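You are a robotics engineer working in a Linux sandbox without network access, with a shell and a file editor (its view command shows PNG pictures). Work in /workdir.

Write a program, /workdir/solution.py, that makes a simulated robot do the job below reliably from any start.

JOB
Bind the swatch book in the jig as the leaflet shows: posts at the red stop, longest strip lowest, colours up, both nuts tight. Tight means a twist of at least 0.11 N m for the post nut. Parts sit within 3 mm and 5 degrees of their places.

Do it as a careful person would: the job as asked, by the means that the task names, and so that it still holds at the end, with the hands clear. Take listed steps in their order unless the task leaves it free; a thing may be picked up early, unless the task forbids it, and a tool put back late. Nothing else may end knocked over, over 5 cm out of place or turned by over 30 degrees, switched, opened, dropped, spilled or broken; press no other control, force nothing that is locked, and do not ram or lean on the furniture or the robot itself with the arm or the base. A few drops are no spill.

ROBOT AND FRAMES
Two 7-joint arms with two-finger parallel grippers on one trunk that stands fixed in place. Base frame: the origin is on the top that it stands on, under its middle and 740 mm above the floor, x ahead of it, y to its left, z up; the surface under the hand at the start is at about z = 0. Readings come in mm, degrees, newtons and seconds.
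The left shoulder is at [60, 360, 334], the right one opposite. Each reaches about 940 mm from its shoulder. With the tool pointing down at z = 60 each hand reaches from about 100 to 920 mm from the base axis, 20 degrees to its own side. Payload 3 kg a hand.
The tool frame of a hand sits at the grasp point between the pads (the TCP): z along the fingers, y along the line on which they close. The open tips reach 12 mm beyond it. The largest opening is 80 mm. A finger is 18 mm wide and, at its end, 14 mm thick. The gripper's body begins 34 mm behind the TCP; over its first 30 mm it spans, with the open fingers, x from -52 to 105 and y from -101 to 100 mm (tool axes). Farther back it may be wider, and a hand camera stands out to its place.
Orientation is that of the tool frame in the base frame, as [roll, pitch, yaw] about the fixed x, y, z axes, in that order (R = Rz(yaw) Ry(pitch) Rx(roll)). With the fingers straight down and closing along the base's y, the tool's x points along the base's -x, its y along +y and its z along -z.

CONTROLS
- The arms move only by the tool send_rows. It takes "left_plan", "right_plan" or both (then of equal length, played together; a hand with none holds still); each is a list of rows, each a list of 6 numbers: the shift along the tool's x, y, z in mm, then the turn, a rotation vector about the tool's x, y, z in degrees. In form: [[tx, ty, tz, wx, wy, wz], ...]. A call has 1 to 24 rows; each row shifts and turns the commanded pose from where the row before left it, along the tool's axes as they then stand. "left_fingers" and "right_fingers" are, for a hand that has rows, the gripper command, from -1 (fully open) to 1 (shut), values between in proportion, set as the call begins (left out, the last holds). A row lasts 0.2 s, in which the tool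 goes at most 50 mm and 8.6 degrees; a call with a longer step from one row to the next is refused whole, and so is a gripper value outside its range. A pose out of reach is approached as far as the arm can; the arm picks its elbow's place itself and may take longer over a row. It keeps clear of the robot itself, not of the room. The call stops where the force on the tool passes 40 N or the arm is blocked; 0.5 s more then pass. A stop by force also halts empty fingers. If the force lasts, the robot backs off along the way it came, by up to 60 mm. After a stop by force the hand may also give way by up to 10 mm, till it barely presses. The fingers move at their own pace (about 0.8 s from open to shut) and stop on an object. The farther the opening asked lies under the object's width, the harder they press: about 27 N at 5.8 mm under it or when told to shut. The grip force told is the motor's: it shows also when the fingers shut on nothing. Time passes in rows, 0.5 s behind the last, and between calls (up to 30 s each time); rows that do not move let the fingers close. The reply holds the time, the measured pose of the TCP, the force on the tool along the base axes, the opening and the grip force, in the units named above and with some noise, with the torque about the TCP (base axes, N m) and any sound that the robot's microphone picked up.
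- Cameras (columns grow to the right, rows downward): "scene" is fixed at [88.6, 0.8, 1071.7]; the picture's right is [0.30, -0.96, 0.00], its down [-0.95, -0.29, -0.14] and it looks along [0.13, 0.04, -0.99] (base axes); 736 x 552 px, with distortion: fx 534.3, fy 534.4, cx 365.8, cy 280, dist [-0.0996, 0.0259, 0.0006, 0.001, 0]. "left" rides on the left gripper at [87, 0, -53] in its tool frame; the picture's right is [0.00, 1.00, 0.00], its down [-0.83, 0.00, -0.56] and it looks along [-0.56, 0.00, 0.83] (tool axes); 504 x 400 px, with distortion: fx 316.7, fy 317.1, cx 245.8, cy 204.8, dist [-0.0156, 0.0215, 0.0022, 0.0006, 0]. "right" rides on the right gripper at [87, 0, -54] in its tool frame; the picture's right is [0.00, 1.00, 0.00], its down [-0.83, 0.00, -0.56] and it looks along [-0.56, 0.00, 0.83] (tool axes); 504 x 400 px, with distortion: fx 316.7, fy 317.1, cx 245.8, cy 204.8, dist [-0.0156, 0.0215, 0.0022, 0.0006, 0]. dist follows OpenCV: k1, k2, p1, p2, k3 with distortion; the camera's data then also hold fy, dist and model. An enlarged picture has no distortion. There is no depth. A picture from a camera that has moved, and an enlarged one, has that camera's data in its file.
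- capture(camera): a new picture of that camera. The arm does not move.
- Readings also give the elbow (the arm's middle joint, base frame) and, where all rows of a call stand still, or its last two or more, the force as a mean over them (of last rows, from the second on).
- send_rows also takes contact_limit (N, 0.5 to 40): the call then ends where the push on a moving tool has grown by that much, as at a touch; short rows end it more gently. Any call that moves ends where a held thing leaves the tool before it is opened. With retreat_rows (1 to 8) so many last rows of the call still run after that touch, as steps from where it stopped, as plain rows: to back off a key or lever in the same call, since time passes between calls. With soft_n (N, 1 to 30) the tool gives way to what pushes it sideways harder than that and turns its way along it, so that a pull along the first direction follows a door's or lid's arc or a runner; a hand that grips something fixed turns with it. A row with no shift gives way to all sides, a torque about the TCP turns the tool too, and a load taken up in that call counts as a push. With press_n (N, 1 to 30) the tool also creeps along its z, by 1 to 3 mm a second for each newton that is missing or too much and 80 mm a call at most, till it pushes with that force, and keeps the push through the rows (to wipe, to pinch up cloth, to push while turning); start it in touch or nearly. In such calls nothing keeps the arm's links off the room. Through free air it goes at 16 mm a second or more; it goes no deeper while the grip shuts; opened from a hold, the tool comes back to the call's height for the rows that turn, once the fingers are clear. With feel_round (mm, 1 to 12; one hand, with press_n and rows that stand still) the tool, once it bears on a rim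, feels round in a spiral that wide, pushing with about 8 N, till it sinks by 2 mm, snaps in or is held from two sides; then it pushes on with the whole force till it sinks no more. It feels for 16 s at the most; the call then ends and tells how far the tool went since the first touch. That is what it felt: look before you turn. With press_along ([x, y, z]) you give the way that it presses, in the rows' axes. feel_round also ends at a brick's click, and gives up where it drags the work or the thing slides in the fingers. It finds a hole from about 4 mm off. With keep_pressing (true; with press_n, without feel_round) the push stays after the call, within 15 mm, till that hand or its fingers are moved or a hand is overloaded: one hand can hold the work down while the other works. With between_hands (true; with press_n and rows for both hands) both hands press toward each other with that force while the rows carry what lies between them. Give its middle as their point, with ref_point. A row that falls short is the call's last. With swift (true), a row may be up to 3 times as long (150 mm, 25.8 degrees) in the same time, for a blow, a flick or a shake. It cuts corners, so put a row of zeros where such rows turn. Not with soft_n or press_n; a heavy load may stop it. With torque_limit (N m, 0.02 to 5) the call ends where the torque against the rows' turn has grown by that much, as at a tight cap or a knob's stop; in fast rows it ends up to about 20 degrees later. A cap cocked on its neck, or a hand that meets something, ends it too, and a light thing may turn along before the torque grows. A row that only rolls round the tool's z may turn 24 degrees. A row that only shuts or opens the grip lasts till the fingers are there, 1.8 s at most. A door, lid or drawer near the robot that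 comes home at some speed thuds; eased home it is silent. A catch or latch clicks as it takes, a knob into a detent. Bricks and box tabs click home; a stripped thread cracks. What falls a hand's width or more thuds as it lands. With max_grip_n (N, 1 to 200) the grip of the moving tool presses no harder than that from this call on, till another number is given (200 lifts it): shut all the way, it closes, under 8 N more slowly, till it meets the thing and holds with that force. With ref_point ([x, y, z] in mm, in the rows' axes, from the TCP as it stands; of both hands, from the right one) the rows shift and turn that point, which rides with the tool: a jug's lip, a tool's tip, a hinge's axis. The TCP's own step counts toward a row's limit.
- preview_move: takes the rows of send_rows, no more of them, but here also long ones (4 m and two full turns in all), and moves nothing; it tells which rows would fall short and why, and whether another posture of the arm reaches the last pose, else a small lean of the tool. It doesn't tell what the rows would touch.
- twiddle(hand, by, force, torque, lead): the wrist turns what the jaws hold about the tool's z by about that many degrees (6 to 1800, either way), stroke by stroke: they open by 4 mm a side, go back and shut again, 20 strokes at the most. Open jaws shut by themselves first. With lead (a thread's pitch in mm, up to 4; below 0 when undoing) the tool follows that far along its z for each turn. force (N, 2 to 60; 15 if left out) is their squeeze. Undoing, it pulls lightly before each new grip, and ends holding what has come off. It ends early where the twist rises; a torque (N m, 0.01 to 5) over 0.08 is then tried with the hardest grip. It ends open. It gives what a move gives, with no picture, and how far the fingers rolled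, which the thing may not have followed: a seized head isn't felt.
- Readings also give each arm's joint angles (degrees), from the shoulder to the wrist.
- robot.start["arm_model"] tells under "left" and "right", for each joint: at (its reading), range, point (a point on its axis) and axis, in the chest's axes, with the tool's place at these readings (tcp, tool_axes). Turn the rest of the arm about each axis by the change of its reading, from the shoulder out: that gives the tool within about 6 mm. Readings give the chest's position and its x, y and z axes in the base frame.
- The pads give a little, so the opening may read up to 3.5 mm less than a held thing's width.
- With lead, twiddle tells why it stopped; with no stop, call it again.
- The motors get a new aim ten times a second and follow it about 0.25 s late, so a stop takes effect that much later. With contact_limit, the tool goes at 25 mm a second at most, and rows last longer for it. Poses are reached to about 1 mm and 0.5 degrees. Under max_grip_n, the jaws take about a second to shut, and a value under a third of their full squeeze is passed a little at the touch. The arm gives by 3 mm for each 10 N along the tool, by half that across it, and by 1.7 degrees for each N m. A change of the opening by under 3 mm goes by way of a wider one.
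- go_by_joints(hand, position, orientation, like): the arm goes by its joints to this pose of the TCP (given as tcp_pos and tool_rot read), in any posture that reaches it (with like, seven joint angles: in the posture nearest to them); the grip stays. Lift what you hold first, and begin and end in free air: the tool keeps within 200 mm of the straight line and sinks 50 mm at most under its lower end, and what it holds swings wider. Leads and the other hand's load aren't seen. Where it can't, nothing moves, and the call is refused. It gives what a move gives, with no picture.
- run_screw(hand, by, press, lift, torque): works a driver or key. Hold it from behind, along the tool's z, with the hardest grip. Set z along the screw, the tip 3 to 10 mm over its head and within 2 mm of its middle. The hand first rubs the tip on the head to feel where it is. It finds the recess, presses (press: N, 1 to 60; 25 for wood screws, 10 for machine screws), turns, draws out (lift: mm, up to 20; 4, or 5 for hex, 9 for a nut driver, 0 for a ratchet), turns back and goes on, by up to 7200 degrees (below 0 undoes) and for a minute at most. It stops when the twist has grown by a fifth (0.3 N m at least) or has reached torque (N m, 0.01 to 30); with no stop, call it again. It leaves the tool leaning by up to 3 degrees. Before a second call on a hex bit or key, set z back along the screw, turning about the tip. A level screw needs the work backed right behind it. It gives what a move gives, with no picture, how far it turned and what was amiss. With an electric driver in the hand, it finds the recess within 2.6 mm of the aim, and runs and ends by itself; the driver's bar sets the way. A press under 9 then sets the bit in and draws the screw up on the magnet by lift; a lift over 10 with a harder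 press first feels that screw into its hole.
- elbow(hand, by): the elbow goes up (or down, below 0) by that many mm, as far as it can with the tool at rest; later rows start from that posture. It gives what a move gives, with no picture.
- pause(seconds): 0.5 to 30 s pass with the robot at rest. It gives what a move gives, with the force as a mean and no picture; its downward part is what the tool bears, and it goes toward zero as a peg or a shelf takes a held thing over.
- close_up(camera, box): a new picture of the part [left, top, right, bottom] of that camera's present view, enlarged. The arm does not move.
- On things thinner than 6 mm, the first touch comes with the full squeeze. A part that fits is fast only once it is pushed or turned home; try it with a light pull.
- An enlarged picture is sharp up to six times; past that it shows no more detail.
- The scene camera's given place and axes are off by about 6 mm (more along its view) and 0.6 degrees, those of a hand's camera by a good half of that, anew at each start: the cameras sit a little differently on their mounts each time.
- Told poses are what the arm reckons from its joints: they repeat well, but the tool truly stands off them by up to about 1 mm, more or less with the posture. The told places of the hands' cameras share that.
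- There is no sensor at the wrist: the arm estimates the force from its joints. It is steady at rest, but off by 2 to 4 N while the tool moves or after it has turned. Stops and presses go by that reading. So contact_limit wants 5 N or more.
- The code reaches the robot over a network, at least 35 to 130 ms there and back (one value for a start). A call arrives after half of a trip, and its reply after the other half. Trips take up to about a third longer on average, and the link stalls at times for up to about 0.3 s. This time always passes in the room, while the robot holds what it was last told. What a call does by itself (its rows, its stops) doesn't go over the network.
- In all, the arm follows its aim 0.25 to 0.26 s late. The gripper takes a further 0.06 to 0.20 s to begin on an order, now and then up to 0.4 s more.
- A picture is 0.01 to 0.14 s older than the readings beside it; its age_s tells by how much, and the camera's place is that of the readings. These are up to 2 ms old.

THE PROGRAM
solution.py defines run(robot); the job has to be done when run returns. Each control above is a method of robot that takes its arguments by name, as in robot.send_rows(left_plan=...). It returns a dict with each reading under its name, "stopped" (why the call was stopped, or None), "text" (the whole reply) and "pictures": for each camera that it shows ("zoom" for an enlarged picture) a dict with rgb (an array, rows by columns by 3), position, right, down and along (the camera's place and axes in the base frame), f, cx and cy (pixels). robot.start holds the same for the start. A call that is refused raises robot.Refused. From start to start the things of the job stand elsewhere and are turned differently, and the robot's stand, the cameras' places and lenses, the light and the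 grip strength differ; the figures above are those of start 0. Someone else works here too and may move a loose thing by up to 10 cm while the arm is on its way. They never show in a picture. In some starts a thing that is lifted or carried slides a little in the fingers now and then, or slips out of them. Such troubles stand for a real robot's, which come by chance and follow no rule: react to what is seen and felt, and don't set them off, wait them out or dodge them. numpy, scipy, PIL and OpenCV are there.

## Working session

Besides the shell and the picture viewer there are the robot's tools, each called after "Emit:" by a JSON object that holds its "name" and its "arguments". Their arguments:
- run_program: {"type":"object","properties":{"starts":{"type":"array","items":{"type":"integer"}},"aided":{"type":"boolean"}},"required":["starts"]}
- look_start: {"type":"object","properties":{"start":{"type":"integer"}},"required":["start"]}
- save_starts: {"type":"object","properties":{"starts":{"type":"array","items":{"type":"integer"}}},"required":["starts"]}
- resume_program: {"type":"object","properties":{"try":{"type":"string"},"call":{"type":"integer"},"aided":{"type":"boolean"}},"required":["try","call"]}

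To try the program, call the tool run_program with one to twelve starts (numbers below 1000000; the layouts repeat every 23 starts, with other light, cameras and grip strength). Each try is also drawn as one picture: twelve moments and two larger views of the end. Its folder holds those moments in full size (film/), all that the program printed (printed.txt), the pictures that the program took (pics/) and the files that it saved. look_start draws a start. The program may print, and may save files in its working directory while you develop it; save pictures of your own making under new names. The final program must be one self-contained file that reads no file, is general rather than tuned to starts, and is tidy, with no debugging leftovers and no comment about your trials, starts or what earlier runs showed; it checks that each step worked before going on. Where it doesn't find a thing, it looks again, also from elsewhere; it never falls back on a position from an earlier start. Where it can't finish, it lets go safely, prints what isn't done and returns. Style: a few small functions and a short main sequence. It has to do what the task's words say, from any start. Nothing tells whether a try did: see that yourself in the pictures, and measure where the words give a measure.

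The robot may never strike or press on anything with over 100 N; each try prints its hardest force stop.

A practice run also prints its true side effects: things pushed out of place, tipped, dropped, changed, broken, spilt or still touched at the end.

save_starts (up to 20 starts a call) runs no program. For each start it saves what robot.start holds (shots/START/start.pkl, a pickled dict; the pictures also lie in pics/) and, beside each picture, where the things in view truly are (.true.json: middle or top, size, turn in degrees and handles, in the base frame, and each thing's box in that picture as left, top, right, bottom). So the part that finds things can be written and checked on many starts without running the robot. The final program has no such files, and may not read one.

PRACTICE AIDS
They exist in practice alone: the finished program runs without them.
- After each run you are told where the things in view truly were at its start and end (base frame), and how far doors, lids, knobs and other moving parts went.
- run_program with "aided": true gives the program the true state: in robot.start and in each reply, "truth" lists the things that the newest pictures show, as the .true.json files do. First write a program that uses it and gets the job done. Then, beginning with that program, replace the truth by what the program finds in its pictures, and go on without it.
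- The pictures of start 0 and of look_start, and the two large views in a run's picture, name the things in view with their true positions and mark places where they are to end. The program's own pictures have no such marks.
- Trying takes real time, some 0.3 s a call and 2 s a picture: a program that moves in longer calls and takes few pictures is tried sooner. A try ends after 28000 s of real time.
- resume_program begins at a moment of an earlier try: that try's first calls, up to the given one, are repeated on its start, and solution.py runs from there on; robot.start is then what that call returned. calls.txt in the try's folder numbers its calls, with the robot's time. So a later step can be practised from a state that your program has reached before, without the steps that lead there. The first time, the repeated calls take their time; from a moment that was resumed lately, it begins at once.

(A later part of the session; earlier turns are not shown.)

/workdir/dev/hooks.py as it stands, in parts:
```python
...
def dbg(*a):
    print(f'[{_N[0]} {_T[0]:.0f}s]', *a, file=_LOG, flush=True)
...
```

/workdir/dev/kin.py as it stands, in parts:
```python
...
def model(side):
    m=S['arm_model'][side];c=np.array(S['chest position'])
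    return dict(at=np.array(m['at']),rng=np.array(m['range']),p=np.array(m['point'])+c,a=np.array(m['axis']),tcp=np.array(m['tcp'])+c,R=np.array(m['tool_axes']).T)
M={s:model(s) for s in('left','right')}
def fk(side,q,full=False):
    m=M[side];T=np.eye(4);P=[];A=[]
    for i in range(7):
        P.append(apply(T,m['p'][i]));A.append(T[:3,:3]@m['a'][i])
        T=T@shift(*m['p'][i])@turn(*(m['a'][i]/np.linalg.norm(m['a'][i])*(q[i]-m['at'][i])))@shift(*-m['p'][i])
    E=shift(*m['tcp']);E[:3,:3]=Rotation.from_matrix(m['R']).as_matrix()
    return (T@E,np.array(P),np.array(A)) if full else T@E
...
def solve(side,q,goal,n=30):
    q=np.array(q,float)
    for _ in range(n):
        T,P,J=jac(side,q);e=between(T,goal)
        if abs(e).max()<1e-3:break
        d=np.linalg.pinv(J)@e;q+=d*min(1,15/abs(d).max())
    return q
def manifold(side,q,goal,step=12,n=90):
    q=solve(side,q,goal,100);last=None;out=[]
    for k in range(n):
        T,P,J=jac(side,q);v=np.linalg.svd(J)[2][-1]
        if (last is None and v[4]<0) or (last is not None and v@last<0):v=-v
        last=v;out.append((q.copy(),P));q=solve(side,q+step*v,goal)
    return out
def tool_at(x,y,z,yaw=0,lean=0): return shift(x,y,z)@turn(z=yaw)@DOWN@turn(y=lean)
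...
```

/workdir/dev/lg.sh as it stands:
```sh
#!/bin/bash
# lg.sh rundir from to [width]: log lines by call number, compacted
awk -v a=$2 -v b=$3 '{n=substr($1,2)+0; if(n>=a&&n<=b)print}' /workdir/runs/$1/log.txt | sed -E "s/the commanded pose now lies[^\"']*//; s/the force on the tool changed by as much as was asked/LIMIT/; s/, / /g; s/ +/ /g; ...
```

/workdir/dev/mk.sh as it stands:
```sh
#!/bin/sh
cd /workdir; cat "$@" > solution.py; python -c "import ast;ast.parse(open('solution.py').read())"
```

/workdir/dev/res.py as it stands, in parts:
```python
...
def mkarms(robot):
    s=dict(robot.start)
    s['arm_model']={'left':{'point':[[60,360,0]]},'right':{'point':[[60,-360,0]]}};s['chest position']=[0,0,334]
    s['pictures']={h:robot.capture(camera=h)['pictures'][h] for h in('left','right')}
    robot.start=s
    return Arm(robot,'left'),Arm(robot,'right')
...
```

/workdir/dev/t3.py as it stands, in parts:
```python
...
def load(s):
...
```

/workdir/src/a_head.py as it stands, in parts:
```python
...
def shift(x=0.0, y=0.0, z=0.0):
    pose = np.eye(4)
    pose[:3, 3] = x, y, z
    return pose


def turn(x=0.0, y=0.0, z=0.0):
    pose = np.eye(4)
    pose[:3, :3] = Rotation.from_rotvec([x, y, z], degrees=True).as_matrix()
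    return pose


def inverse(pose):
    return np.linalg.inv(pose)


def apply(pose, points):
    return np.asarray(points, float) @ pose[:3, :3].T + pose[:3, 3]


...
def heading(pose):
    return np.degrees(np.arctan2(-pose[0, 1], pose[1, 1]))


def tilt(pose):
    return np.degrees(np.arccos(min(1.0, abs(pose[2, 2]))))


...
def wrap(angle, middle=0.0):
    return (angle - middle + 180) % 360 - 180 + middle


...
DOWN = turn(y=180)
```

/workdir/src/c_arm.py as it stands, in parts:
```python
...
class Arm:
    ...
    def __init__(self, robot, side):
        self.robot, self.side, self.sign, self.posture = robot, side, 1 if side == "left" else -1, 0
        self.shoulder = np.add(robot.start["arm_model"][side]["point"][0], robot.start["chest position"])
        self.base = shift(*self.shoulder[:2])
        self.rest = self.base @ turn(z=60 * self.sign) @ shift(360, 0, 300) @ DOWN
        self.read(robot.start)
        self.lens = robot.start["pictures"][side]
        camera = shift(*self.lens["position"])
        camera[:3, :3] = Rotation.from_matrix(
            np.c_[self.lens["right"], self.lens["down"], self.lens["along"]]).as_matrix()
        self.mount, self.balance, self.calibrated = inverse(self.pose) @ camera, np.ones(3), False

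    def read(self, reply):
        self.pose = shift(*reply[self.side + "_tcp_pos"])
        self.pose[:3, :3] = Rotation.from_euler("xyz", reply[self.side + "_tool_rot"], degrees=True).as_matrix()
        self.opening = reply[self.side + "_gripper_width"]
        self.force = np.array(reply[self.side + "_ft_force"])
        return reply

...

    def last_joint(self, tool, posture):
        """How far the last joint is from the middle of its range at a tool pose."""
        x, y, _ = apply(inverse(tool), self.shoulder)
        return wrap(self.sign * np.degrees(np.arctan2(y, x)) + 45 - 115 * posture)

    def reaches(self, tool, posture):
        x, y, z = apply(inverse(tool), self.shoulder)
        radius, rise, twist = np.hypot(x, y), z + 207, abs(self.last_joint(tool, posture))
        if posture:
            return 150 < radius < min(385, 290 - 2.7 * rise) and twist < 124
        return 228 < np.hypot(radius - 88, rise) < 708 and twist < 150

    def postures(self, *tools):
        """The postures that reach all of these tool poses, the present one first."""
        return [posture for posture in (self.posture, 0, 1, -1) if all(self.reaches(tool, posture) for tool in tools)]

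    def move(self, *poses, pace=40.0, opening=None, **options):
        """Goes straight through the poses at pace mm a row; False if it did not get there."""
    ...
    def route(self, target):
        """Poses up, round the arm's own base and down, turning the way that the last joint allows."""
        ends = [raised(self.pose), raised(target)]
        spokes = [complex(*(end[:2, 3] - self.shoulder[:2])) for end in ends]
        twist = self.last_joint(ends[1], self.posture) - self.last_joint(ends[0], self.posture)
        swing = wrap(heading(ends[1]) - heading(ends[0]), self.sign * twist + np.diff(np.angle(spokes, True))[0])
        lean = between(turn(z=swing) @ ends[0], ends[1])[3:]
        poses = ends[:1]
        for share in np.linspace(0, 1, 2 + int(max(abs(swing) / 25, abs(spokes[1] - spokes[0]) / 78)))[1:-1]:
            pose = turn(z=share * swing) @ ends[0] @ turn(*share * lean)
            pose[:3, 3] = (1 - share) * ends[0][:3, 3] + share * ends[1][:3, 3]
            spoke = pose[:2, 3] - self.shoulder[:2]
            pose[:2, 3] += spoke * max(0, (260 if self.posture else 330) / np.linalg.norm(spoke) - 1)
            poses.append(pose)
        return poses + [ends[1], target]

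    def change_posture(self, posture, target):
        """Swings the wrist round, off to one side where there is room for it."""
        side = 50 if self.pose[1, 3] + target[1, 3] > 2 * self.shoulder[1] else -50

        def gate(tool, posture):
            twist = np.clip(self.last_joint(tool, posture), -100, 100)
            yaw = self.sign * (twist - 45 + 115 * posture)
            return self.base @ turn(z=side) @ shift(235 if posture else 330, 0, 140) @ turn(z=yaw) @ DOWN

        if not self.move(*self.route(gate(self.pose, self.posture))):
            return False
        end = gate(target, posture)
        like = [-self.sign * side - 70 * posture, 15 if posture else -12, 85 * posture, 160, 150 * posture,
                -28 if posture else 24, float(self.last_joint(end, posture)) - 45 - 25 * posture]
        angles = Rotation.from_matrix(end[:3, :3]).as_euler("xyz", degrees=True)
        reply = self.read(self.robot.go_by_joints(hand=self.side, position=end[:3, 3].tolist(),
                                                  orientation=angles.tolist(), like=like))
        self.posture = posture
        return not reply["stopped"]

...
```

```bash
cd /workdir && ls runs/009_start5 | head -20; ls runs/009_start5/film; cat dev/ov.py dev/t3.py dev/lay.py dev/res.py; nproc; free -g
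```

```text
calls.txt
film
film.png
fits.pkl
log.txt
pics
printed.txt
solution.py
v003.pkl
v005.pkl
v009.pkl
v011.pkl
v014.pkl
v016.pkl
v025.pkl
v027.pkl
v037.pkl
v041.pkl
v043.pkl
v052.pkl
00_0s.png
01_54s.png
02_81s.png
03_119s.png
04_150s.png
05_214s.png
06_266s.png
07_373s.png
08_463s.png
09_755s.png
10_885s.png
11_1022s.png
# usage: ov.py rundir cols scale view...
import sys,pickle,cv2,numpy as np
sys.path.insert(0,'/workdir');from mont import mont
d=sys.argv[1];F=[]
with open(d+'/fits.pkl','rb') as f:
    while True:
        try:F.append(pickle.load(f))
        except EOFError:break
s=float(sys.argv[3]);ims=[]
for n in map(int,sys.argv[4:]):
    p=pickle.load(open(f'{d}/v{n:03d}.pkl','rb'))[0]
    im=cv2.resize(p['rgb'],None,fx=s,fy=s,interpolation=cv2.INTER_CUBIC if s>1 else cv2.INTER_AREA)
    for k,who,q,_,_,uv in F:
        if k==n:
            for u in np.clip(uv,-2000,2000):cv2.circle(im,tuple(np.round(((u+.5)*s-.5)*16).astype(int).tolist()),8,(0,255,255) if q>.58 else (255,0,255),-1,cv2.LINE_AA,4)
    cv2.putText(im,str(n),(5,18),0,.6,(255,255,0),2);ims.append(im)
mont(ims,'/tmp/a.png',int(sys.argv[2]))
import pickle,sys,glob,time,numpy as np
for f in sorted(glob.glob('/workdir/src/[a-f]_*.py')): exec(compile(open(f).read(),f,'exec'))
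np.set_printoptions(precision=1,suppress=True,linewidth=200)
def PV(T): return None if T is None else np.r_[T[:3, 3], heading(T), tilt(T)]
class Rb: pass
def load(s):
    r=Rb();r.start=pickle.load(open(f'/workdir/shots/{s}/start.pkl','rb'))
    b=Bench(r);L=pickle.load(open(f'/workdir/runs/006_start{s}/log.pkl','rb'));views=[]
    for l in L[:4]:
        arm=b.arms[l['hand']=='right'];arm.pose=l['pose']
        if not arm.calibrated:arm.calibrate(l['pic'])
        views.append(View(l['pic'],arm.pose@arm.mount,arm.balance,finger_blocks(arm.pose,80)));b.chart(views[-1])
    b.note_jig(views)
    for p in PLATES+NUTS:b.find(p,views)
    return b
if __name__=='__main__':
  for s in map(int,sys.argv[1:]):
    t=time.time();b=load(s);lf=b.leaflets();lf=lf[lf[:,2]==0]
    print('==',s,PV(b.jig),'t',round(time.time()-t,1),[a.calibrated for a in b.arms],'leaf',lf[::6,:2].astype(int).tolist())
    for p in PLATES+NUTS:
        if p not in b.loose:print('  missing',p.name);continue
        t=time.time();c,a,g=choose(b,p,b.loose[p],[])
        tool=grasp(p,b.loose[p],g) if a else None
        print('  ',p.name[:6],PV(b.loose[p]),round(c,1),a and a.side,g and tuple(g[:4]),a and set(a.postures(tool,raised(tool))),a and 'tilt %.0f'%tilt(tool),round(time.time()-t,1))
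        del b.loose[p];b.bound.append(p)
import json,glob,sys
for s in map(int,sys.argv[1:]):
    seen={}
    for f in glob.glob(f'shots/{s}/**/*.true.json',recursive=True):
        for t in json.load(open(f))['things']:
            p=t.get('centre') or t.get('top')
            seen[(t['name'],tuple(round(x) for x in p))]=t
    out=[]
    for (n,p),t in sorted(seen.items(),key=lambda kv:-kv[0][1][1]):
        if any(k in n for k in('strip','cover','post nut','leaflet')):
            L=max(t['size'])
            if 'strip' in n and p[2]==14 and abs(t['yaw'])<3 and abs(p[0]-270)<6: continue
            out.append(f"{n.split()[-1][:3] if 'cover' not in n else n[:4]}{L if 'strip' in n else ''}{list(p)}@{t['yaw']:.0f}".replace(' ','').replace('.0','')+(f"/{t['tilt']}" if t.get('tilt') else ''))
    print(s,' '.join(out))

def tool_at(x,y,z,yaw=0,lean=0): return shift(x,y,z)@turn(z=yaw)@DOWN@turn(y=lean)
def mkarms(robot):
    s=dict(robot.start)
    s['arm_model']={'left':{'point':[[60,360,0]]},'right':{'point':[[60,-360,0]]}};s['chest position']=[0,0,334]
    s['pictures']={h:robot.capture(camera=h)['pictures'][h] for h in('left','right')}
    robot.start=s
    return Arm(robot,'left'),Arm(robot,'right')
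def gj(a,t,like):
    ang=Rotation.from_matrix(t[:3,:3]).as_euler("xyz",degrees=True)
    try:
        a.read(a.robot.go_by_joints(hand=a.side,position=t[:3,3].tolist(),orientation=ang.tolist(),like=[float(x) for x in like]));return True
    except a.robot.Refused: return False
2
               total        used        free      shared  buff/cache   available
Mem:               3           0           3           0           0           3
Swap:              0           0           0
```

```bash
cd /workdir && cat dev/kin.py dev/x3.py; python dev/lay.py 0 1 2 3 4 5 6 7 8 9 10 11
```

```text
import pickle,numpy as np,sys
exec(open('/workdir/src/a_head.py').read())
from scipy.optimize import least_squares
np.set_printoptions(precision=1,suppress=True,linewidth=200)
S=pickle.load(open('/workdir/shots/0/start.pkl','rb'))
def model(side):
    m=S['arm_model'][side];c=np.array(S['chest position'])
    return dict(at=np.array(m['at']),rng=np.array(m['range']),p=np.array(m['point'])+c,a=np.array(m['axis']),tcp=np.array(m['tcp'])+c,R=np.array(m['tool_axes']).T)
M={s:model(s) for s in('left','right')}
def fk(side,q,full=False):
    m=M[side];T=np.eye(4);P=[];A=[]
    for i in range(7):
        P.append(apply(T,m['p'][i]));A.append(T[:3,:3]@m['a'][i])
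        T=T@shift(*m['p'][i])@turn(*(m['a'][i]/np.linalg.norm(m['a'][i])*(q[i]-m['at'][i])))@shift(*-m['p'][i])
    E=shift(*m['tcp']);E[:3,:3]=Rotation.from_matrix(m['R']).as_matrix()
    return (T@E,np.array(P),np.array(A)) if full else T@E
def jac(side,q):
    T,P,A=fk(side,q,True)
    return T,P,np.r_[(np.radians(np.cross(A,T[:3,3]-P))@T[:3,:3]).T,(A@T[:3,:3]).T]
def solve(side,q,goal,n=30):
    q=np.array(q,float)
    for _ in range(n):
        T,P,J=jac(side,q);e=between(T,goal)
        if abs(e).max()<1e-3:break
        d=np.linalg.pinv(J)@e;q+=d*min(1,15/abs(d).max())
    return q
def manifold(side,q,goal,step=12,n=90):
    q=solve(side,q,goal,100);last=None;out=[]
    for k in range(n):
        T,P,J=jac(side,q);v=np.linalg.svd(J)[2][-1]
        if (last is None and v[4]<0) or (last is not None and v@last<0):v=-v
        last=v;out.append((q.copy(),P));q=solve(side,q+step*v,goal)
    return out
def tool_at(x,y,z,yaw=0,lean=0): return shift(x,y,z)@turn(z=yaw)@DOWN@turn(y=lean)
if __name__=='__main__':
    m=M['left'];print(m['at'],m['rng'].T,m['p'],m['a'],sep='\n');print(M['right']['rng'].T,M['right']['a'])
    print(fk('left',[-35,-61,113,170,108,58,-25])[:3,3])
    for goal in [tool_at(270,316,70,90)]:
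        for q,P in manifold('left',[12,0,0,170,0,20,100],goal,20,36):print(q,'elbow',P[3],'wrist',P[5])
def run(robot):
    L,R=mkarms(robot)
    if robot.start['t']<300:
        def pol(r,az,z,yaw,lean): return L.base@turn(z=az)@shift(r,0,z)@turn(y=-lean)@turn(z=yaw)@DOWN
        for (r0,z0,y0,l0),(r1,z1,y1,l1),p in [((405,117,0,15),(302,116,135,15),1),((405,117,0,15),(302,116,-135,15),-1),((405,117,-140,15),(302,116,160,15),1),((405,117,0,15),(260,100,60,0),1),((420,120,0,18),(340,120,60,18),1)]:
          for az in (55,-55):
            if L.posture:
                ok=gj(L,pol(*back),[-back[1],0,0,170,0,0,back[3]]);dbg('BACK',ok)
                if not ok:return
                L.posture=0
            L.travel(pol(r0,az,z0,y0,l0));back=(r0,az,z0,y0,l0)
            ok=gj(L,pol(r1,az,z1,y1,l1),[-az-70*p,10,70*p,160,135*p,-12,y1-130*p])
            dbg('TRY',az,r0,z0,y0,r1,z1,y1,ok)
            if ok:
                L.posture=p
                if l0==18: L.travel(tool_at(270,316,60,90));L.travel(pol(r1,az,z1,y1,l1))
    else:
        for k in range(3):
            r=R.read(robot.twiddle(hand='right',by=1800,force=15,torque=0.16,lead=1.0));dbg(list(r),r['right_ft_torque'])
            if r['stopped']:break
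        r=R.read(robot.twiddle(hand='right',by=1800,force=15,torque=0.16,lead=1.0))
        R.fingers(0)
        dbg(robot.pause(seconds=1)['right_ft_torque'])
        for k in range(3):
            dbg(R.read(robot.send_rows(right_plan=[[0,0,0,0,0,.3]]+[[0]*6]*4))['right_ft_torque'])
        R.fingers(36)
        R.move(shift(z=25)@R.pose);R.look()
0 str154[243,382,13]@-10/8 back[192,58,24]@-69/5 lea[603,0,133]@-90 fron[180,-129,2]@-28 nut[482,-248,12]@140 nut[372,-265,12]@149 str165[309,-377,13]@9/7
1 str154[281,376,14]@-7 str143[235,231,12]@2/8 str99[259,152,14]@2 back[428,146,25]@-100/4 lea[606,-17,133]@-91 fron[146,-68,2]@29 nut[441,-178,12]@110 nut[426,-296,12]@31 str165[308,-374,13]@6/8
2 str154[276,697,14]@-5 str143[237,526,12]@-2/9 str99[277,450,14]@-1 lea[604,300,133]@-90 back[389,272,28]@143/13 fron[270,150,14]@0 nut[359,142,12]@147 nut[473,70,12]@55 str165[321,-82,11]@-6/7
3 str154[228,805,11]@8/22 back[429,599,19]@88 lea[590,363,133]@-88 fron[383,284,2]@13 nut[442,203,12]@-119 nut[369,143,12]@-21 str165[333,-13,8]@19/15
4 str154[335,700,10]@-12/6 back[364,453,25]@-104/4 lea[584,340,133]@-91 nut[430,171,12]@143 fron[274,151,14]@2 nut[384,125,12]@-171 str165[253,-108,11]@-10/23
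5 str154[386,372,2]@0 back[414,214,19]@-60 lea[606,-15,133]@-88 fron[154,-83,2]@5 nut[411,-188,12]@4 nut[467,-313,12]@127 str165[390,-400,2]@7
6 str154[256,678,14]@-1 str143[223,531,11]@-1/7 str99[274,458,14]@3 lea[591,290,133]@-89 back[424,259,26]@-86/20 fron[243,152,13]@2/15 nut[377,127,12]@-5 nut[450,120,12]@-175 str165[334,-102,10]@-10/6
7 str154[229,697,11]@5/7 str99[258,449,14]@5 back[411,401,19]@-43 lea[604,300,133]@-90 nut[361,169,12]@136 nut[409,153,12]@79 fron[270,150,14]@0 str110[264,8,14]@-2 str165[192,-101,9]@18/5
8 back[412,556,19]@40 str99[152,491,2]@0 nut[369,296,12]@-6 fron[270,250,14]@0 nut[433,149,12]@125 str165[304,17,13]@3/8
9 str154[181,736,12]@3/8 str132[216,644,14]@-2 str143[220,575,14]@0 str99[220,500,14]@0 lea[562,361,133]@-90 back[353,261,28]@-60/6 fron[83,243,2]@6 str121[216,131,14]@-2 nut[330,130,12]@137 str110[220,50,14]@0 str165[182,-58,12]@11/14
10 str154[215,515,9]@2/17 back[377,216,26]@110/5 lea[583,198,133]@-96 fron[276,-51,14]@-3 nut[475,-154,12]@-64 nut[417,-246,12]@-36 str165[280,-309,12]@13/13
11 str154[278,370,14]@2 back[420,159,19]@128 lea[606,38,133]@-91 fron[270,-150,14]@0 nut[380,-213,12]@144 str110[263,-297,14]@0 nut[420,-320,12]@179 str165[238,-410,10]@-9/20
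```

```bash
cd /workdir && cat > /tmp/m.py <<'E'
import sys;sys.path.insert(0,'dev')
from kin import *
m=M['left'];print(m['rng'].T, M['right']['rng'].T)
for r,z in((345,90),(370,90),(345,120)):
    print(r,z)
    goal=shift(60,360)@turn(z=0)@tool_at(r,0,z,0)
    for q,P in manifold('left',[0,-10,0,165,0,20,-45],goal,22,16):print(q.round(),'elbow',P[3].round())
E
python /tmp/m.py
```

```text
[[-164.  -99. -164.    6. -164.  -33. -209.]
 [ 164.   99.  164.  174.  164.  179.  119.]] [[-164.  -99. -164.    6. -164.  -33. -209.]
 [ 164.   99.  164.  174.  164.  179.  119.]]
345 90
[ -6.   0.   6. 166.  -0.  14.   0.] elbow [144. 360. 650.]
[  9.   0.  -9. 166.   0.  14.  -0.] elbow [144. 359. 650.]
[ 25.   0. -25. 166.   1.  14.  -0.] elbow [144. 359. 650.]
[ 41.   0. -40. 166.   1.  14.  -1.] elbow [144. 358. 650.]
[ 56.   1. -56. 166.   2.  14.  -1.] elbow [144. 357. 650.]
[ 72.   1. -71. 166.   4.  14.  -3.] elbow [144. 353. 650.]
[ 82.   2. -79. 166.   9.  14.  -6.] elbow [144. 345. 649.]
[ 87.   5. -82. 165.  19.  15. -13.] elbow [144. 327. 648.]
[ 90.  10. -81. 164.  35.  18. -25.] elbow [142. 291. 643.]
[ 93.  18. -80. 162.  51.  23. -36.] elbow [136. 246. 631.]
[ 96.  29. -81. 160.  64.  32. -44.] elbow [125. 190. 605.]
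[ 99.  42. -82. 159.  75.  43. -50.] elbow [108. 131. 562.]
[101.  57. -83. 158.  83.  57. -53.] elbow [ 89.  80. 500.]
[103.  72. -83. 158.  89.  71. -54.] elbow [ 72.  46. 423.]
[105.  87. -83. 158.  95.  85. -53.] elbow [ 58.  33. 339.]
[107. 103. -82. 158. 102.  99. -51.] elbow [ 49.  43. 254.]
370 90
[ -5.   3.   5. 161.  -1.  15.   1.] elbow [160. 362. 645.]
[ 10.   3. -10. 161.   2.  15.  -2.] elbow [160. 356. 645.]
[ 26.   4. -25. 161.   6.  16.  -4.] elbow [160. 349. 645.]
[ 42.   4. -39. 161.  10.  16.  -7.] elbow [160. 341. 645.]
[ 57.   6. -53. 161.  17.  16. -12.] elbow [160. 328. 644.]
[ 70.   9. -63. 160.  27.  18. -19.] elbow [159. 306. 641.]
[ 79.  14. -70. 159.  40.  21. -28.] elbow [156. 272. 634.]
[ 86.  22. -74. 157.  54.  27. -38.] elbow [149. 225. 618.]
[ 91.  33. -77. 155.  66.  36. -46.] elbow [138. 170. 588.]
[ 95.  47. -80. 154.  76.  48. -50.] elbow [122. 113. 539.]
[ 97.  62. -82. 154.  84.  61. -53.] elbow [105.  68. 473.]
[ 99.  77. -83. 154.  90.  75. -53.] elbow [ 90.  40. 395.]
[101.  92. -84. 154.  97.  89. -53.] elbow [ 79.  34. 311.]
[103. 108. -83. 154. 104. 103. -51.] elbow [ 72.  51. 228.]
[106. 123. -82. 155. 112. 116. -47.] elbow [ 69.  88. 154.]
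[109. 137. -79. 156. 121. 128. -41.] elbow [ 70. 139.  94.]
345 120
[ -6.  -7.   7. 166.   2.  21.  -2.] elbow [105. 355. 658.]
[-20.  -7.  22. 166.   8.  21.  -5.] elbow [105. 343. 657.]
[-34.  -8.  38. 166.  14.  21. -10.] elbow [105. 329. 656.]
[-47. -10.  53. 165.  22.  22. -15.] elbow [104. 311. 654.]
[-58. -13.  66. 165.  31.  24. -22.] elbow [103. 285. 649.]
[-67. -19.  77. 163.  43.  28. -30.] elbow [100. 249. 639.]
[-72. -28.  84. 162.  56.  35. -39.] elbow [ 93. 199. 616.]
[-74. -41.  88. 160.  67.  45. -45.] elbow [ 83. 142. 576.]
[-75. -55.  90. 159.  76.  57. -50.] elbow [ 71.  89. 516.]
[-75. -70.  91. 159.  83.  71. -52.] elbow [ 61.  51. 441.]
[-75. -86.  91. 158.  89.  85. -53.] elbow [ 56.  34. 357.]
[ -74. -101.   92.  159.   96.  100.  -52.] elbow [ 54.  39. 271.]
[ -73. -116.   93.  159.  103.  114.  -50.] elbow [ 58.  67. 190.]
[ -72. -131.   95.  160.  111.  127.  -47.] elbow [ 65. 112. 121.]
[ -69. -144.   99.  161.  121.  138.  -41.] elbow [ 74. 168.  70.]
[ -64. -155.  105.  163.  132.  146.  -33.] elbow [ 80. 221.  39.]
```

```bash
cd /workdir && dev/lg.sh 012_start7 0 100 260 | head -50; grep -h REFUSED runs/010_start7/log.txt | head -3 | cut -c1-600
```

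```text
[3 62s] travel l [292.4 692.2 116.9] [179.9 15.1 -124.9] F [1.1 -0.7 -3.6] w 57.1 q [34 -24 -103 155 -80 19 58] 
[4 62s] REFUSED go_by_joints it found no way there; nothing moved
[4 62s] TRY 55 405 117 0 302 116 135 False
[5 69s] travel l [290.2 27.8 116.8] [-180.0 15.1 124.9] F [-0.8 -2.2 -3.1] w 57.1 q [145 21 -75 156 78 16 -57] 
[6 69s] REFUSED go_by_joints it found no way there; nothing moved
[6 69s] TRY -55 405 117 0 302 116 135 False
[7 75s] travel l [293.5 691.6 118.9] [179.7 15.2 -125.0] F [1.6 -1.8 -3.8] w 57.1 q [40 31 -80 155 84 25 -59] 
[8 75s] REFUSED go_by_joints it found no way there; nothing moved
[8 75s] TRY 55 405 117 0 302 116 -135 False
[9 80s] travel l [291.0 28.1 118.6] [180.0 15.4 125.0] F [-0.6 -1.2 -2.8] w 57.1 q [151 35 -81 155 87 28 -60] 
[10 80s] REFUSED go_by_joints it found no way there; nothing moved
[10 80s] TRY -55 405 117 0 302 116 -135 False
[11 86s] travel l [292.7 692.0 118.0] [170.5 -11.6 96.0] F [-3.9 -0.2 -1.5] w 57.1 q [41 36 -81 155 87 30 -200] 
[12 86s] REFUSED go_by_joints it found no way there; nothing moved
[12 86s] TRY 55 405 117 -140 302 116 160 False
[13 91s] travel l [291.5 28.3 117.7] [170.2 -11.5 -13.9] F [-1.5 -0.2 -0.9] w 57.1 q [155 55 -84 155 95 48 -200] 
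[14 91s] REFUSED go_by_joints it found no way there; nothing moved
[14 91s] TRY -55 405 117 -140 302 116 160 False
[15 97s] travel l [348.2 519.4 117.9] [176.8 7.1 158.7] F [0.4 -0.8 -1.7] w 57.1 q [82 54 -92 165 87 55 -107] 
[16 100s] travel l [294.0 691.6 117.3] [-179.9 15.0 -125.3] F [-0.1 0.8 -2.0] w 57.1 q [45 56 -84 155 95 48 -60] 
[17 106s] gj l [209.3 572.7 100.3] [180.0 0.3 -65.2] F [-1.3 -1.5 -3.5] w 57.1 q [-113 17 69 154 139 -26 -72] 
[17 106s] TRY 55 405 117 0 260 100 60 True
[18 106s] REFUSED go_by_joints it found no way there; nothing moved
[18 106s] BACK False
[18 106s] cpu 0.1554620419999999
[6 65s]   REFUSED go_by_joints it found no way there; nothing moved
[8 69s]   REFUSED go_by_joints it found no way there; nothing moved
[10 74s]   REFUSED go_by_joints it found no way there; nothing moved
```

```bash
cd /workdir && cat > /tmp/m.py <<'E'
import sys;sys.path.insert(0,'dev')
from kin import *
for r,z in((345,12),(345,40),(345,60),(380,12),(330,-30)):
    print(r,z)
    goal=shift(60,360)@turn(z=0)@tool_at(r,0,z,0)
    for q,P in manifold('left',[0,20,0,165,0,20,-45],goal,24,11):print(q.round(),'elbow',P[3].round())
E
python /tmp/m.py
```

```text
345 12
[  5.  20.   1. 161.  22.  -1. -16.] elbow [243. 344. 604.]
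[ 11.  20.  -1. 159.  40.   1. -30.] elbow [244. 327. 602.]
[ 20.  21.  -8. 157.  55.   3. -42.] elbow [242. 304. 599.]
[ 33.  23. -19. 155.  67.   8. -51.] elbow [237. 275. 595.]
[ 48.  26. -32. 154.  76.  14. -56.] elbow [227. 238. 587.]
[ 63.  32. -45. 153.  83.  22. -59.] elbow [211. 192. 570.]
[ 76.  42. -56. 153.  89.  33. -61.] elbow [186. 138. 539.]
[ 86.  55. -63. 153.  95.  47. -60.] elbow [152.  86. 486.]
[ 94.  70. -67. 153. 101.  62. -58.] elbow [114.  48. 414.]
[101.  85. -69. 154. 107.  77. -55.] elbow [ 76.  34. 330.]
[107. 101. -68. 155. 114.  91. -50.] elbow [ 43.  46. 243.]
345 40
[  8.  13.  -5. 163.  14.   4. -10.] elbow [209. 345. 624.]
[ 19.  13. -12. 162.  30.   5. -22.] elbow [209. 325. 623.]
[ 32.  15. -21. 161.  44.   8. -32.] elbow [208. 303. 620.]
[ 46.  17. -32. 159.  56.  11. -41.] elbow [204. 276. 615.]
[ 60.  22. -45. 157.  67.  17. -48.] elbow [196. 240. 606.]
[ 73.  29. -56. 156.  76.  25. -53.] elbow [182. 193. 587.]
[ 84.  41. -65. 155.  84.  36. -56.] elbow [158. 136. 551.]
[ 92.  55. -70. 155.  91.  51. -57.] elbow [128.  82. 492.]
[ 98.  71. -73. 155.  97.  66. -56.] elbow [ 96.  45. 414.]
[103.  87. -74. 156. 104.  81. -54.] elbow [ 66.  33. 326.]
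[108. 103. -73. 157. 111.  96. -50.] elbow [ 41.  48. 238.]
345 60
[  7.   8.  -5. 165.   5.   8.  -4.] elbow [184. 353. 636.]
[ 22.   8. -17. 164.  17.   8. -12.] elbow [184. 337. 636.]
[ 36.   9. -29. 163.  29.   9. -21.] elbow [183. 319. 634.]
[ 51.  12. -40. 162.  41.  12. -29.] elbow [181. 296. 631.]
[ 64.  16. -51. 161.  53.  15. -38.] elbow [177. 265. 624.]
[ 77.  23. -61. 159.  65.  22. -46.] elbow [167. 221. 610.]
[ 86.  34. -69. 157.  76.  33. -52.] elbow [150. 164. 580.]
[ 93.  48. -74. 157.  84.  46. -55.] elbow [125. 104. 527.]
[ 98.  64. -76. 157.  91.  61. -55.] elbow [ 97.  58. 454.]
[102.  81. -77. 157.  98.  77. -54.] elbow [ 71.  35. 367.]
[106.  97. -77. 157. 105.  92. -52.] elbow [ 50.  39. 276.]
380 12
[  7.  21.  -3. 155.  18.   3. -14.] elbow [252. 340. 598.]
[ 15.  22.  -7. 154.  35.   5. -27.] elbow [251. 318. 596.]
[ 26.  24. -15. 152.  50.   8. -38.] elbow [248. 291. 592.]
[ 39.  26. -26. 150.  63.  13. -47.] elbow [242. 258. 585.]
[ 53.  31. -39. 149.  72.  20. -53.] elbow [231. 216. 572.]
[ 67.  39. -50. 148.  81.  29. -56.] elbow [213. 166. 548.]
[ 78.  50. -60. 147.  88.  42. -58.] elbow [187. 112. 505.]
[ 86.  64. -66. 148.  95.  56. -57.] elbow [155.  66. 442.]
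[ 93.  80. -70. 148. 102.  71. -55.] elbow [121.  40. 363.]
[ 99.  96. -71. 149. 109.  85. -52.] elbow [ 90.  39. 277.]
[105. 111. -71. 150. 117.  99. -47.] elbow [ 63.  65. 194.]
330 -30
[ -3.  30.   8. 160.  25. -10. -20.] elbow [288. 359. 568.]
[ -4.  30.  13. 157.  43. -10. -35.] elbow [290. 358. 566.]
[ -4.  31.  16. 154.  60. -10. -51.] elbow [294. 355. 562.]
[ -2.  32.  15. 151.  77.  -8. -66.] elbow [296. 346. 560.]
[  3.  32.  11. 149.  84.  -6. -72.] elbow [295. 333. 560.]
[ 16.  31.  -0. 149.  90.   0. -74.] elbow [286. 296. 561.]
[ 32.  33. -15. 149.  93.   8. -73.] elbow [272. 251. 558.]
[ 49.  36. -29. 149.  96.  17. -72.] elbow [252. 203. 547.]
[ 64.  43. -42. 150.  99.  27. -69.] elbow [225. 151. 524.]
[ 77.  53. -52. 151. 102.  40. -66.] elbow [188.  98. 483.]
[ 88.  66. -58. 152. 107.  54. -62.] elbow [142.  56. 422.]
```

```bash
cd /workdir && cat > /tmp/m.py <<'E'
import sys;sys.path.insert(0,'dev')
from kin import *
base=shift(60,360)
def pol(r,az,z,yaw,lean): return base@turn(z=az)@shift(r,0,z)@turn(y=-lean)@turn(z=yaw)@DOWN
def stat(a,b,name):
    a=np.array(a,float);b=np.array(b,float)
    Ts=[fk('left',a+(b-a)*s) for s in np.linspace(0,1,21)]
    z0=Ts[0][:3,2]
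    print(name,b.round(),'tilt',np.array([tilt(T) for T in Ts])[::4].round(),'r',np.array([np.hypot(T[0,3]-60,T[1,3]-360) for T in Ts])[::4].round(),'z',np.array([T[2,3] for T in Ts])[::4].round())
stat([45,56,-84,155,95,48,-60],[-113,17,69,154,139,-26,-72],'ok')
stat([-113,17,69,154,139,-26,-72],solve('left',[-55,0,0,170,0,0,0],pol(405,55,117,0,15)),'back')
for q,az,y1,p in(([34,-24,-103,155,-80,19,58],55,135,1),([145,21,-75,156,78,16,-57],-55,135,1),([40,31,-80,155,84,25,-59],55,-135,-1)):
    stat(q,solve('left',[-az-70*p,10,70*p,160,135*p,-12,y1-130*p],pol(302,az,116,y1,15)),'ref')
stat([-33,-14,-20,169,-12,25,9],[-141,20,103,158,141,-32,-136],'empty')
E
python /tmp/m.py; dev/lg.sh 010_start7 0 100 200 | head -40
```

```text
ok [-113.   17.   69.  154.  139.  -26.  -72.] tilt [15.  5.  6.  9.  7.  1.] r [407. 320. 233. 215. 245. 258.] z [121.  -6. -61. -44.  21. 101.]
back [-55.   2.   0. 164.   0.  -1.  -0.] tilt [ 1. 11. 18. 20. 19. 15.] r [258. 317. 373. 408. 418. 405.] z [101.  93.  99. 109. 116. 117.]
ref [-129.    4.   86.  156.  145.  -11.   -0.] tilt [16. 24. 30. 31. 26. 15.] r [410. 466. 488. 471. 400. 302.] z [120. 223. 260. 225. 157. 116.]
ref [-20.   4.  86. 156. 145. -11.  -1.] tilt [15. 11. 12. 15. 16. 15.] r [403. 363. 336. 326. 319. 302.] z [116.  62.  48.  64.  94. 116.]
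ref [  19.    4.  -86.  156. -145.  -11.    0.] tilt [15. 16. 24. 27. 23. 15.] r [408. 426. 448. 441. 387. 302.] z [121. 136. 144. 139. 126. 116.]
empty [-141.   20.  103.  158.  141.  -32. -136.] tilt [ 0.  8. 14. 16. 11.  1.] r [326. 364. 376. 355. 301. 239.] z [137. 131. 116. 101. 104. 141.]
[3 61s] travel l [272.2 613.2 140.3] [-180.0 0.0 -129.8] F [-0.1 -1.4 -2.7] w 57.1 q [5 -26 -66 166 -46 34 32] 
[4 64s] gj l [285.0 628.4 139.6] [-180.0 0.0 -129.8] F [0.1 -1.0 -3.3] w 57.1 q [-54 -10 5 165 2 25 -1] 
[4 64s] TRY 50 330 140 0 350 140 0 True
[5 65s] travel l [272.3 612.7 140.7] [-180.0 0.0 -130.3] F [1.1 1.4 -4.7] w 57.1 q [-54 -14 4 169 2 25 -2] 
[6 65s] REFUSED go_by_joints it found no way there; nothing moved
[6 65s] TRY 50 330 140 0 235 140 135 False
[7 69s] travel l [272.4 107.4 140.0] [179.8 0.2 130.0] F [0.6 -0.8 -3.4] w 57.1 q [16 -17 41 168 24 27 -16] 
[8 69s] REFUSED go_by_joints it found no way there; nothing moved
[8 69s] TRY -50 330 140 0 235 140 135 False
[9 74s] travel l [271.7 612.7 139.6] [179.7 0.0 -130.0] F [1.7 -0.2 -3.0] w 57.1 q [-52 -14 3 169 1 25 -1] 
[10 74s] REFUSED go_by_joints it found no way there; nothing moved
[10 74s] TRY 50 330 140 0 235 140 0 False
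[11 78s] travel l [272.9 106.7 141.7] [-179.9 0.3 130.2] F [0.2 -0.1 -1.6] w 57.1 q [16 -17 41 168 25 27 -17] 
[12 78s] REFUSED go_by_joints it found no way there; nothing moved
[12 78s] TRY -50 330 140 0 235 140 0 False
[13 84s] travel l [273.1 613.0 140.9] [179.7 0.3 -70.0] F [1.4 -0.6 -1.4] w 57.1 q [-63 -14 16 168 8 26 55] 
[14 84s] REFUSED go_by_joints it found no way there; nothing moved
[14 84s] TRY 50 330 140 60 235 140 60 False
[15 88s] travel l [270.9 107.1 140.5] [-180.0 -0.1 -170.2] F [0.2 -1.1 -1.3] w 57.1 q [8 -19 51 167 32 29 38] 
[16 88s] REFUSED go_by_joints it found no way there; nothing moved
[16 88s] TRY -50 330 140 60 235 140 60 False
[17 92s] travel l [271.5 612.8 140.3] [-179.8 -0.1 -69.7] F [2.0 -1.1 -3.2] w 57.1 q [-62 -14 15 169 9 25 54] 
[18 92s] REFUSED go_by_joints it found no way there; nothing moved
[18 92s] TRY 50 330 140 60 270 120 60 False
[19 97s] travel l [270.2 108.1 139.2] [-179.9 0.3 -170.2] F [1.0 -0.2 -1.9] w 57.1 q [8 -19 51 168 32 28 38] 
[20 97s] REFUSED go_by_joints it found no way there; nothing moved
[20 97s] TRY -50 330 140 60 270 120 60 False
[21 102s] travel l [271.7 612.1 111.1] [179.7 -0.1 -70.0] F [2.6 -1.7 -4.5] w 57.1 q [-64 -7 15 169 6 19 56] 
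[22 102s] REFUSED go_by_joints it found no way there; nothing moved
[22 102s] TRY 50 330 110 60 300 100 60 False
[23 106s] travel l [273.1 107.2 108.1] [179.9 0.2 -170.0] F [-1.0 -1.4 -1.9] w 57.1 q [0 -9 56 168 24 19 44] 
[24 106s] REFUSED go_by_joints it found no way there; nothing moved
[24 106s] TRY -50 330 110 60 300 100 60 False
[25 111s] travel l [302.6 651.0 110.4] [179.8 0.3 -70.1] F [0.0 -0.4 -2.4] w 57.1 q [-64 0 14 160 -1 20 61] 
[26 111s] REFUSED go_by_joints it found no way there; nothing moved
[26 111s] TRY 50 380 110 60 280 110 60 False
[27 116s] travel l [306.4 68.6 110.3] [-179.9 0.3 -169.8] F [-1.6 -0.6 -2.7] w 57.1 q [-15 1 65 160 -2 20 62] 
[28 116s] REFUSED go_by_joints it found no way there; nothing moved
[28 116s] TRY -50 380 110 60 280 110 60 False
[29 121s] travel l [271.9 612.9 200.8] [179.8 0.0 -69.9] F [1.0 -1.2 -3.5] w 57.1 q [-64 -27 16 166 11 40 52] 
```

```bash
cd /workdir && python - <<'E'
import pickle
S=pickle.load(open('shots/7/start.pkl','rb'))
m=S['arm_model']
open('dev/am.py','w').write('AM='+repr(m)+'\n')
print(m['left']);print(m['right']['axis'])
E
cat > /tmp/m.py <<'E'
import sys;sys.path.insert(0,'dev')
from kin import *
def stat(a,b):
    a=np.array(a,float);b=np.array(b,float)
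    Ts=[fk('left',a+(b-a)*s) for s in np.linspace(0,1,7)]
    print(a,b,'\n tilt',np.array([tilt(T) for T in Ts]).round(),'r',np.array([np.hypot(T[0,3]-60,T[1,3]-360) for T in Ts]).round(),'az',np.array([np.degrees(np.arctan2(T[1,3]-360,T[0,3]-60)) for T in Ts]).round(),'z',np.array([T[2,3] for T in Ts]).round(),'yaw',np.array([heading(T) for T in Ts]).round())
for r,z in((250,125),(270,125),(290,115)):
  for q5 in (150,158):
    goal=shift(60,360)@tool_at(r,0,z,0)
    best=min((q for q,P in manifold('left',[-70,15,85,160,135,-28,-115],goal,4,30)),key=lambda q:abs(q[4]-q5))
    stat([0,-7,0,163,0,24,0],best.round())
E
python /tmp/m.py
```

```text
{'at': [14.73, -47.01, -47.47, 163.24, -38.76, 59.33, 0.37], 'range': [[-164.0, 164.0], [-99.0, 99.0], [-164.0, 164.0], [6.0, 174.0], [-164.0, 164.0], [-33.0, 179.0], [-209.0, 119.0]], 'point': [[60.0, 360.0, 0.0], [60.0, 360.0, 0.0], [-163.5, 418.8, 215.5], [-111.3, 467.9, 256.3], [252.1, 516.9, 115.6], [252.1, 516.9, 115.6], [340.1, 516.2, 8.6]], 'axis': [[0.0, 0.0, -1.0], [0.2543, 0.9671, 0.0], [0.7074, -0.186, -0.6819], [-0.3141, 0.7815, -0.539], [-0.8599, 0.0063, 0.5104], [0.0069, 1.0, -0.0008], [0.0003, 0.0008, 1.0]], 'slides': [False, False, False, False, False, False, False], 'tcp': [340.0, 516.2, -91.4], 'tool_axes': [[-1.0, 0.0004, 0.0003], [0.0004, 1.0, -0.0008], [-0.0003, -0.0008, -1.0]]}
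[[0.0, 0.0, 1.0], [-0.5791, 0.8153, 0.0], [0.2112, 0.15, 0.9659], [-0.6371, 0.7705, 0.0196], [0.7033, 0.5915, -0.3944], [-0.6437, 0.7653, 0.0001], [0.0004, 0.0004, -1.0]]
[  0.  -7.   0. 163.   0.  24.   0.] [ -74.   14.   84.  154.  149.  -28. -143.] 
 tilt [ 0. 10. 16. 19. 18. 11.  0.] r [363. 392. 407. 398. 364. 309. 251.] az [-0.  1.  3.  7. 10.  9. -0.] z [134. 133. 129. 121. 113. 111. 126.] yaw [-0. -2. -3. -1.  1.  1. -1.]
[  0.  -7.   0. 163.   0.  24.   0.] [ -69.   10.   77.  153.  158.  -26. -153.] 
 tilt [ 0. 10. 18. 21. 19. 12.  0.] r [363. 395. 411. 401. 365. 307. 251.] az [-0.  1.  4.  8. 11. 10. -1.] z [134. 137. 138. 132. 122. 115. 125.] yaw [-0. -2. -3. -1.  1.  1. -1.]
[  0.  -7.   0. 163.   0.  24.   0.] [ -65.   15.   74.  150.  150.  -29. -144.] 
 tilt [ 0. 10. 18. 21. 19. 12.  0.] r [363. 398. 418. 413. 382. 328. 272.] az [-0.  1.  4.  7. 10.  9. -0.] z [134. 136. 135. 128. 118. 113. 126.] yaw [-0. -2. -3. -1.  2.  3.  1.]
[  0.  -7.   0. 163.   0.  24.   0.] [ -56.   11.   63.  149.  159.  -27. -155.] 
 tilt [ 0. 11. 19. 23. 21. 13.  1.] r [363. 401. 422. 417. 383. 327. 272.] az [-0.  1.  5.  9. 11. 10. -1.] z [134. 141. 144. 139. 128. 118. 125.] yaw [-0. -2. -3. -1.  1.  2. -0.]
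[  0.  -7.   0. 163.   0.  24.   0.] [ -50.   16.   58.  146.  151.  -28. -147.] 
 tilt [ 0. 11. 19. 22. 20. 13.  1.] r [363. 403. 428. 427. 399. 347. 293.] az [-0.  1.  4.  7. 10.  9. -0.] z [134. 138. 139. 133. 120. 110. 115.] yaw [-0. -2. -3. -1.  1.  2.  0.]
[  0.  -7.   0. 163.   0.  24.   0.] [ -42.   14.   48.  145.  157.  -27. -154.] 
 tilt [ 0. 11. 19. 23. 21. 13.  0.] r [363. 405. 431. 430. 401. 348. 294.] az [-0.  1.  5.  9. 11. 10.  0.] z [134. 141. 145. 139. 126. 113. 114.] yaw [-0. -2. -3. -1.  2.  2.  0.]
```

```bash
cd /workdir && python - <<'E'
import re
p='src/c_arm.py';s=open(p).read()
s=s.replace('''        self.shoulder = np.add(robot.start["arm_model"][side]["point"][0], robot.start["chest position"])
''','''        self.model, self.chest = robot.start["arm_model"][side], shift(*robot.start["chest position"])
        self.shoulder = apply(self.chest, self.model["point"][0])
''')
s=s.replace('''        self.force = np.array(reply[self.side + "_ft_force"])
''','''        self.joints = np.array(reply[self.side + "_joint angles"])
''')
s=s.replace('''    def last_joint(self, tool, posture):''','''    def tool_at(self, joints):
        pose = shift(*self.model["tcp"])
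        pose[:3, :3] = Rotation.from_matrix(np.transpose(self.model["tool_axes"])).as_matrix()
        for point, axis, angle in list(zip(self.model["point"], self.model["axis"], joints - self.model["at"]))[::-1]:
            pose = shift(*point) @ turn(*np.multiply(axis, angle)) @ inverse(shift(*point)) @ pose
        return self.chest @ pose

    def last_joint(self, tool, posture):''')
s=s.replace('''        twist = self.last_joint(ends[1], self.posture) - self.last_joint(ends[0], self.posture)
''','''        twist = self.last_joint(ends[1], self.posture) - self.twist()
''')
s=s.replace('''    def reaches(self, tool, posture):''','''    def twist(self):
        return wrap(self.last_joint(self.pose, self.posture), self.joints[6] + 45)

    def reaches(self, tool, posture):''')
i=s.index('    def change_posture')
s=s[:i]+'''    def stance(self, posture, bearing, twist):
        """The joints that hold the hand low beside the base, in the direction of a bearing."""
        joints = np.array([-74, 14, 84, 154, 149, -28, -28] if posture else [0, -9, 0, 165, 0, 24, 0], float)
        joints[::2] *= posture
        return joints + (-self.sign * bearing, 0, 0, 0, 0, 0, twist - 45)

    def swing(self, joints, tool=None):
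        """Goes by the joints, in hops so short that a held part barely tips; a given tool pose is kept."""
        hops = 1 + int(abs(joints - self.joints)[:6].max() / (30 if self.loaded else 80))
        for like in np.linspace(self.joints, joints, hops + 1)[1:]:
            pose = self.tool_at(like) if tool is None else tool
            angles = Rotation.from_matrix(pose[:3, :3]).as_euler("xyz", degrees=True)
            try:
                self.read(self.robot.go_by_joints(hand=self.side, position=pose[:3, 3].tolist(),
                                                  orientation=angles.tolist(), like=like.tolist()))
            except self.robot.Refused:
                continue
        self.posture = int(np.sign(self.joints[4])) if self.joints[5] < -10 else 0

    def straighten(self):
        """Brings an elbow that has wandered sideways back up, with the tool at rest."""
        bearing = np.angle(complex(*(self.pose[:2, 3] - self.shoulder[:2])), True)
        joints = self.stance(self.posture, bearing, self.twist())
        self.swing(np.r_[joints[:3], self.joints[3], joints[4:]], self.pose)

    def change_posture(self, posture, target):
        """Swings the wrist round, off to one side where there is room for it."""
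        bearing = 50 if self.pose[1, 3] + target[1, 3] > 2 * self.shoulder[1] else -50
        if not self.move(*self.route(self.tool_at(self.stance(self.posture, bearing, 58 * (posture - self.posture))))):
            return False
        if not self.posture and abs(self.joints[2]) > 45:
            self.straighten()
        self.swing(self.stance(posture, bearing, 58 * (self.posture - posture)))
        return self.posture == posture

    def travel(self, target, *onward, opening=None):
        """Goes to a pose over the things on the table, in a posture that also reaches the onward poses."""
        posture = (self.postures(target, *onward) + [self.posture])[0]
        while posture != self.posture:
            if not self.change_posture(0 if self.posture else posture, target):
                return False
        return self.move(*self.route(target), opening=opening)
'''
s=s.replace('''        self.joints = np.array(reply''','''        self.loaded = self.opening > 12 and reply[self.side + "_gripper_force"] > 5
        self.joints = np.array(reply''')
open(p,'w').write(s)
p='dev/res.py';s=open(p).read()
s=s.replace("s['arm_model']={'left':{'point':[[60,360,0]]},'right':{'point':[[60,-360,0]]}}","s['arm_model']=AM")
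open(p,'w').write(open('dev/am.py').read()+s)
E
cat > dev/x4.py <<'E'
def run(robot):
    L,R=mkarms(robot);dbg('loaded',L.loaded,robot.start['left_gripper_force'])
    for y,p in ((700,1),(700,0),(0,-1),(0,0),(0,1),(0,0),(900,-1),(900,0)):
        ok=L.change_posture(p,tool_at(270,y,90));dbg('TRY',y,p,ok,L.posture)
        if not ok:break
E
dev/mk.sh src/[a-c]_*.py dev/res.py dev/x4.py dev/hooks.py
```

```text
(no output)
```

Emit:
{"name": "resume_program", "arguments": {"try": "runs/009_start7", "call": 25, "aided": true}}

```text
start 7: the program ran to its end; ended at 151 s after 58 calls; force stops 0; side effects: book back is still touched; picture: runs/014_start7/film.png
truly, at the start (base frame, mm): back cover middle [411.0, 401.0, 19.0], turned -43.0 degrees; colour strip middle [192.0, -101.0, 9.0], turned 18.0 degrees; colour strip middle [229.0, 697.0, 11.0], turned 5.0 degrees; colour strip middle [272.0, 532.0, 14.0], turned 0.0 degrees; colour strip middle [270.0, 600.0, 14.0], turned 0.0 degrees; colour strip middle [270.0, 75.0, 14.0], turned 0.0 degrees; colour strip middle [264.0, 8.0, 14.0], turned -2.0 degrees; colour strip middle [258.0, 449.0, 14.0], turned 5.0 degrees; front cover middle [270.0, 150.0, 14.0], turned 0.0 degrees; post nut middle [409.0, 153.0, 12.0], turned 79.0 degrees; post nut middle [361.0, 169.0, 12.0], turned 136.0 degrees; green ink can middle [635.0, -30.0, 46.0], turned -87.0 degrees; leaflet middle [604.0, 300.0, 133.0], turned -90.0 degrees; orange ink can middle [645.0, -165.0, 46.0], turned -80.0 degrees
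truly, at the end (base frame, mm): back cover middle [249.0, 602.0, 127.0], turned -143.0 degrees; colour strip middle [192.0, -101.0, 9.0], turned 18.0 degrees; colour strip middle [229.0, 697.0, 11.0], turned 5.0 degrees; colour strip middle [272.0, 532.0, 14.0], turned 0.0 degrees; colour strip middle [270.0, 600.0, 14.0], turned 0.0 degrees; colour strip middle [270.0, 75.0, 14.0], turned 0.0 degrees; colour strip middle [264.0, 8.0, 14.0], turned -2.0 degrees; colour strip middle [258.0, 449.0, 14.0], turned 5.0 degrees; front cover middle [270.0, 150.0, 14.0], turned 0.0 degrees; post nut middle [409.0, 153.0, 12.0], turned 79.0 degrees; post nut middle [361.0, 169.0, 12.0], turned 136.0 degrees; rubber wheel middle [403.0, -691.0, 22.0], turned -90.0 degrees; brush wheel middle [403.0, -611.0, 22.0], turned -90.0 degrees; plastic ball middle [197.0, -367.0, 16.0], turned -90.0 degrees
```

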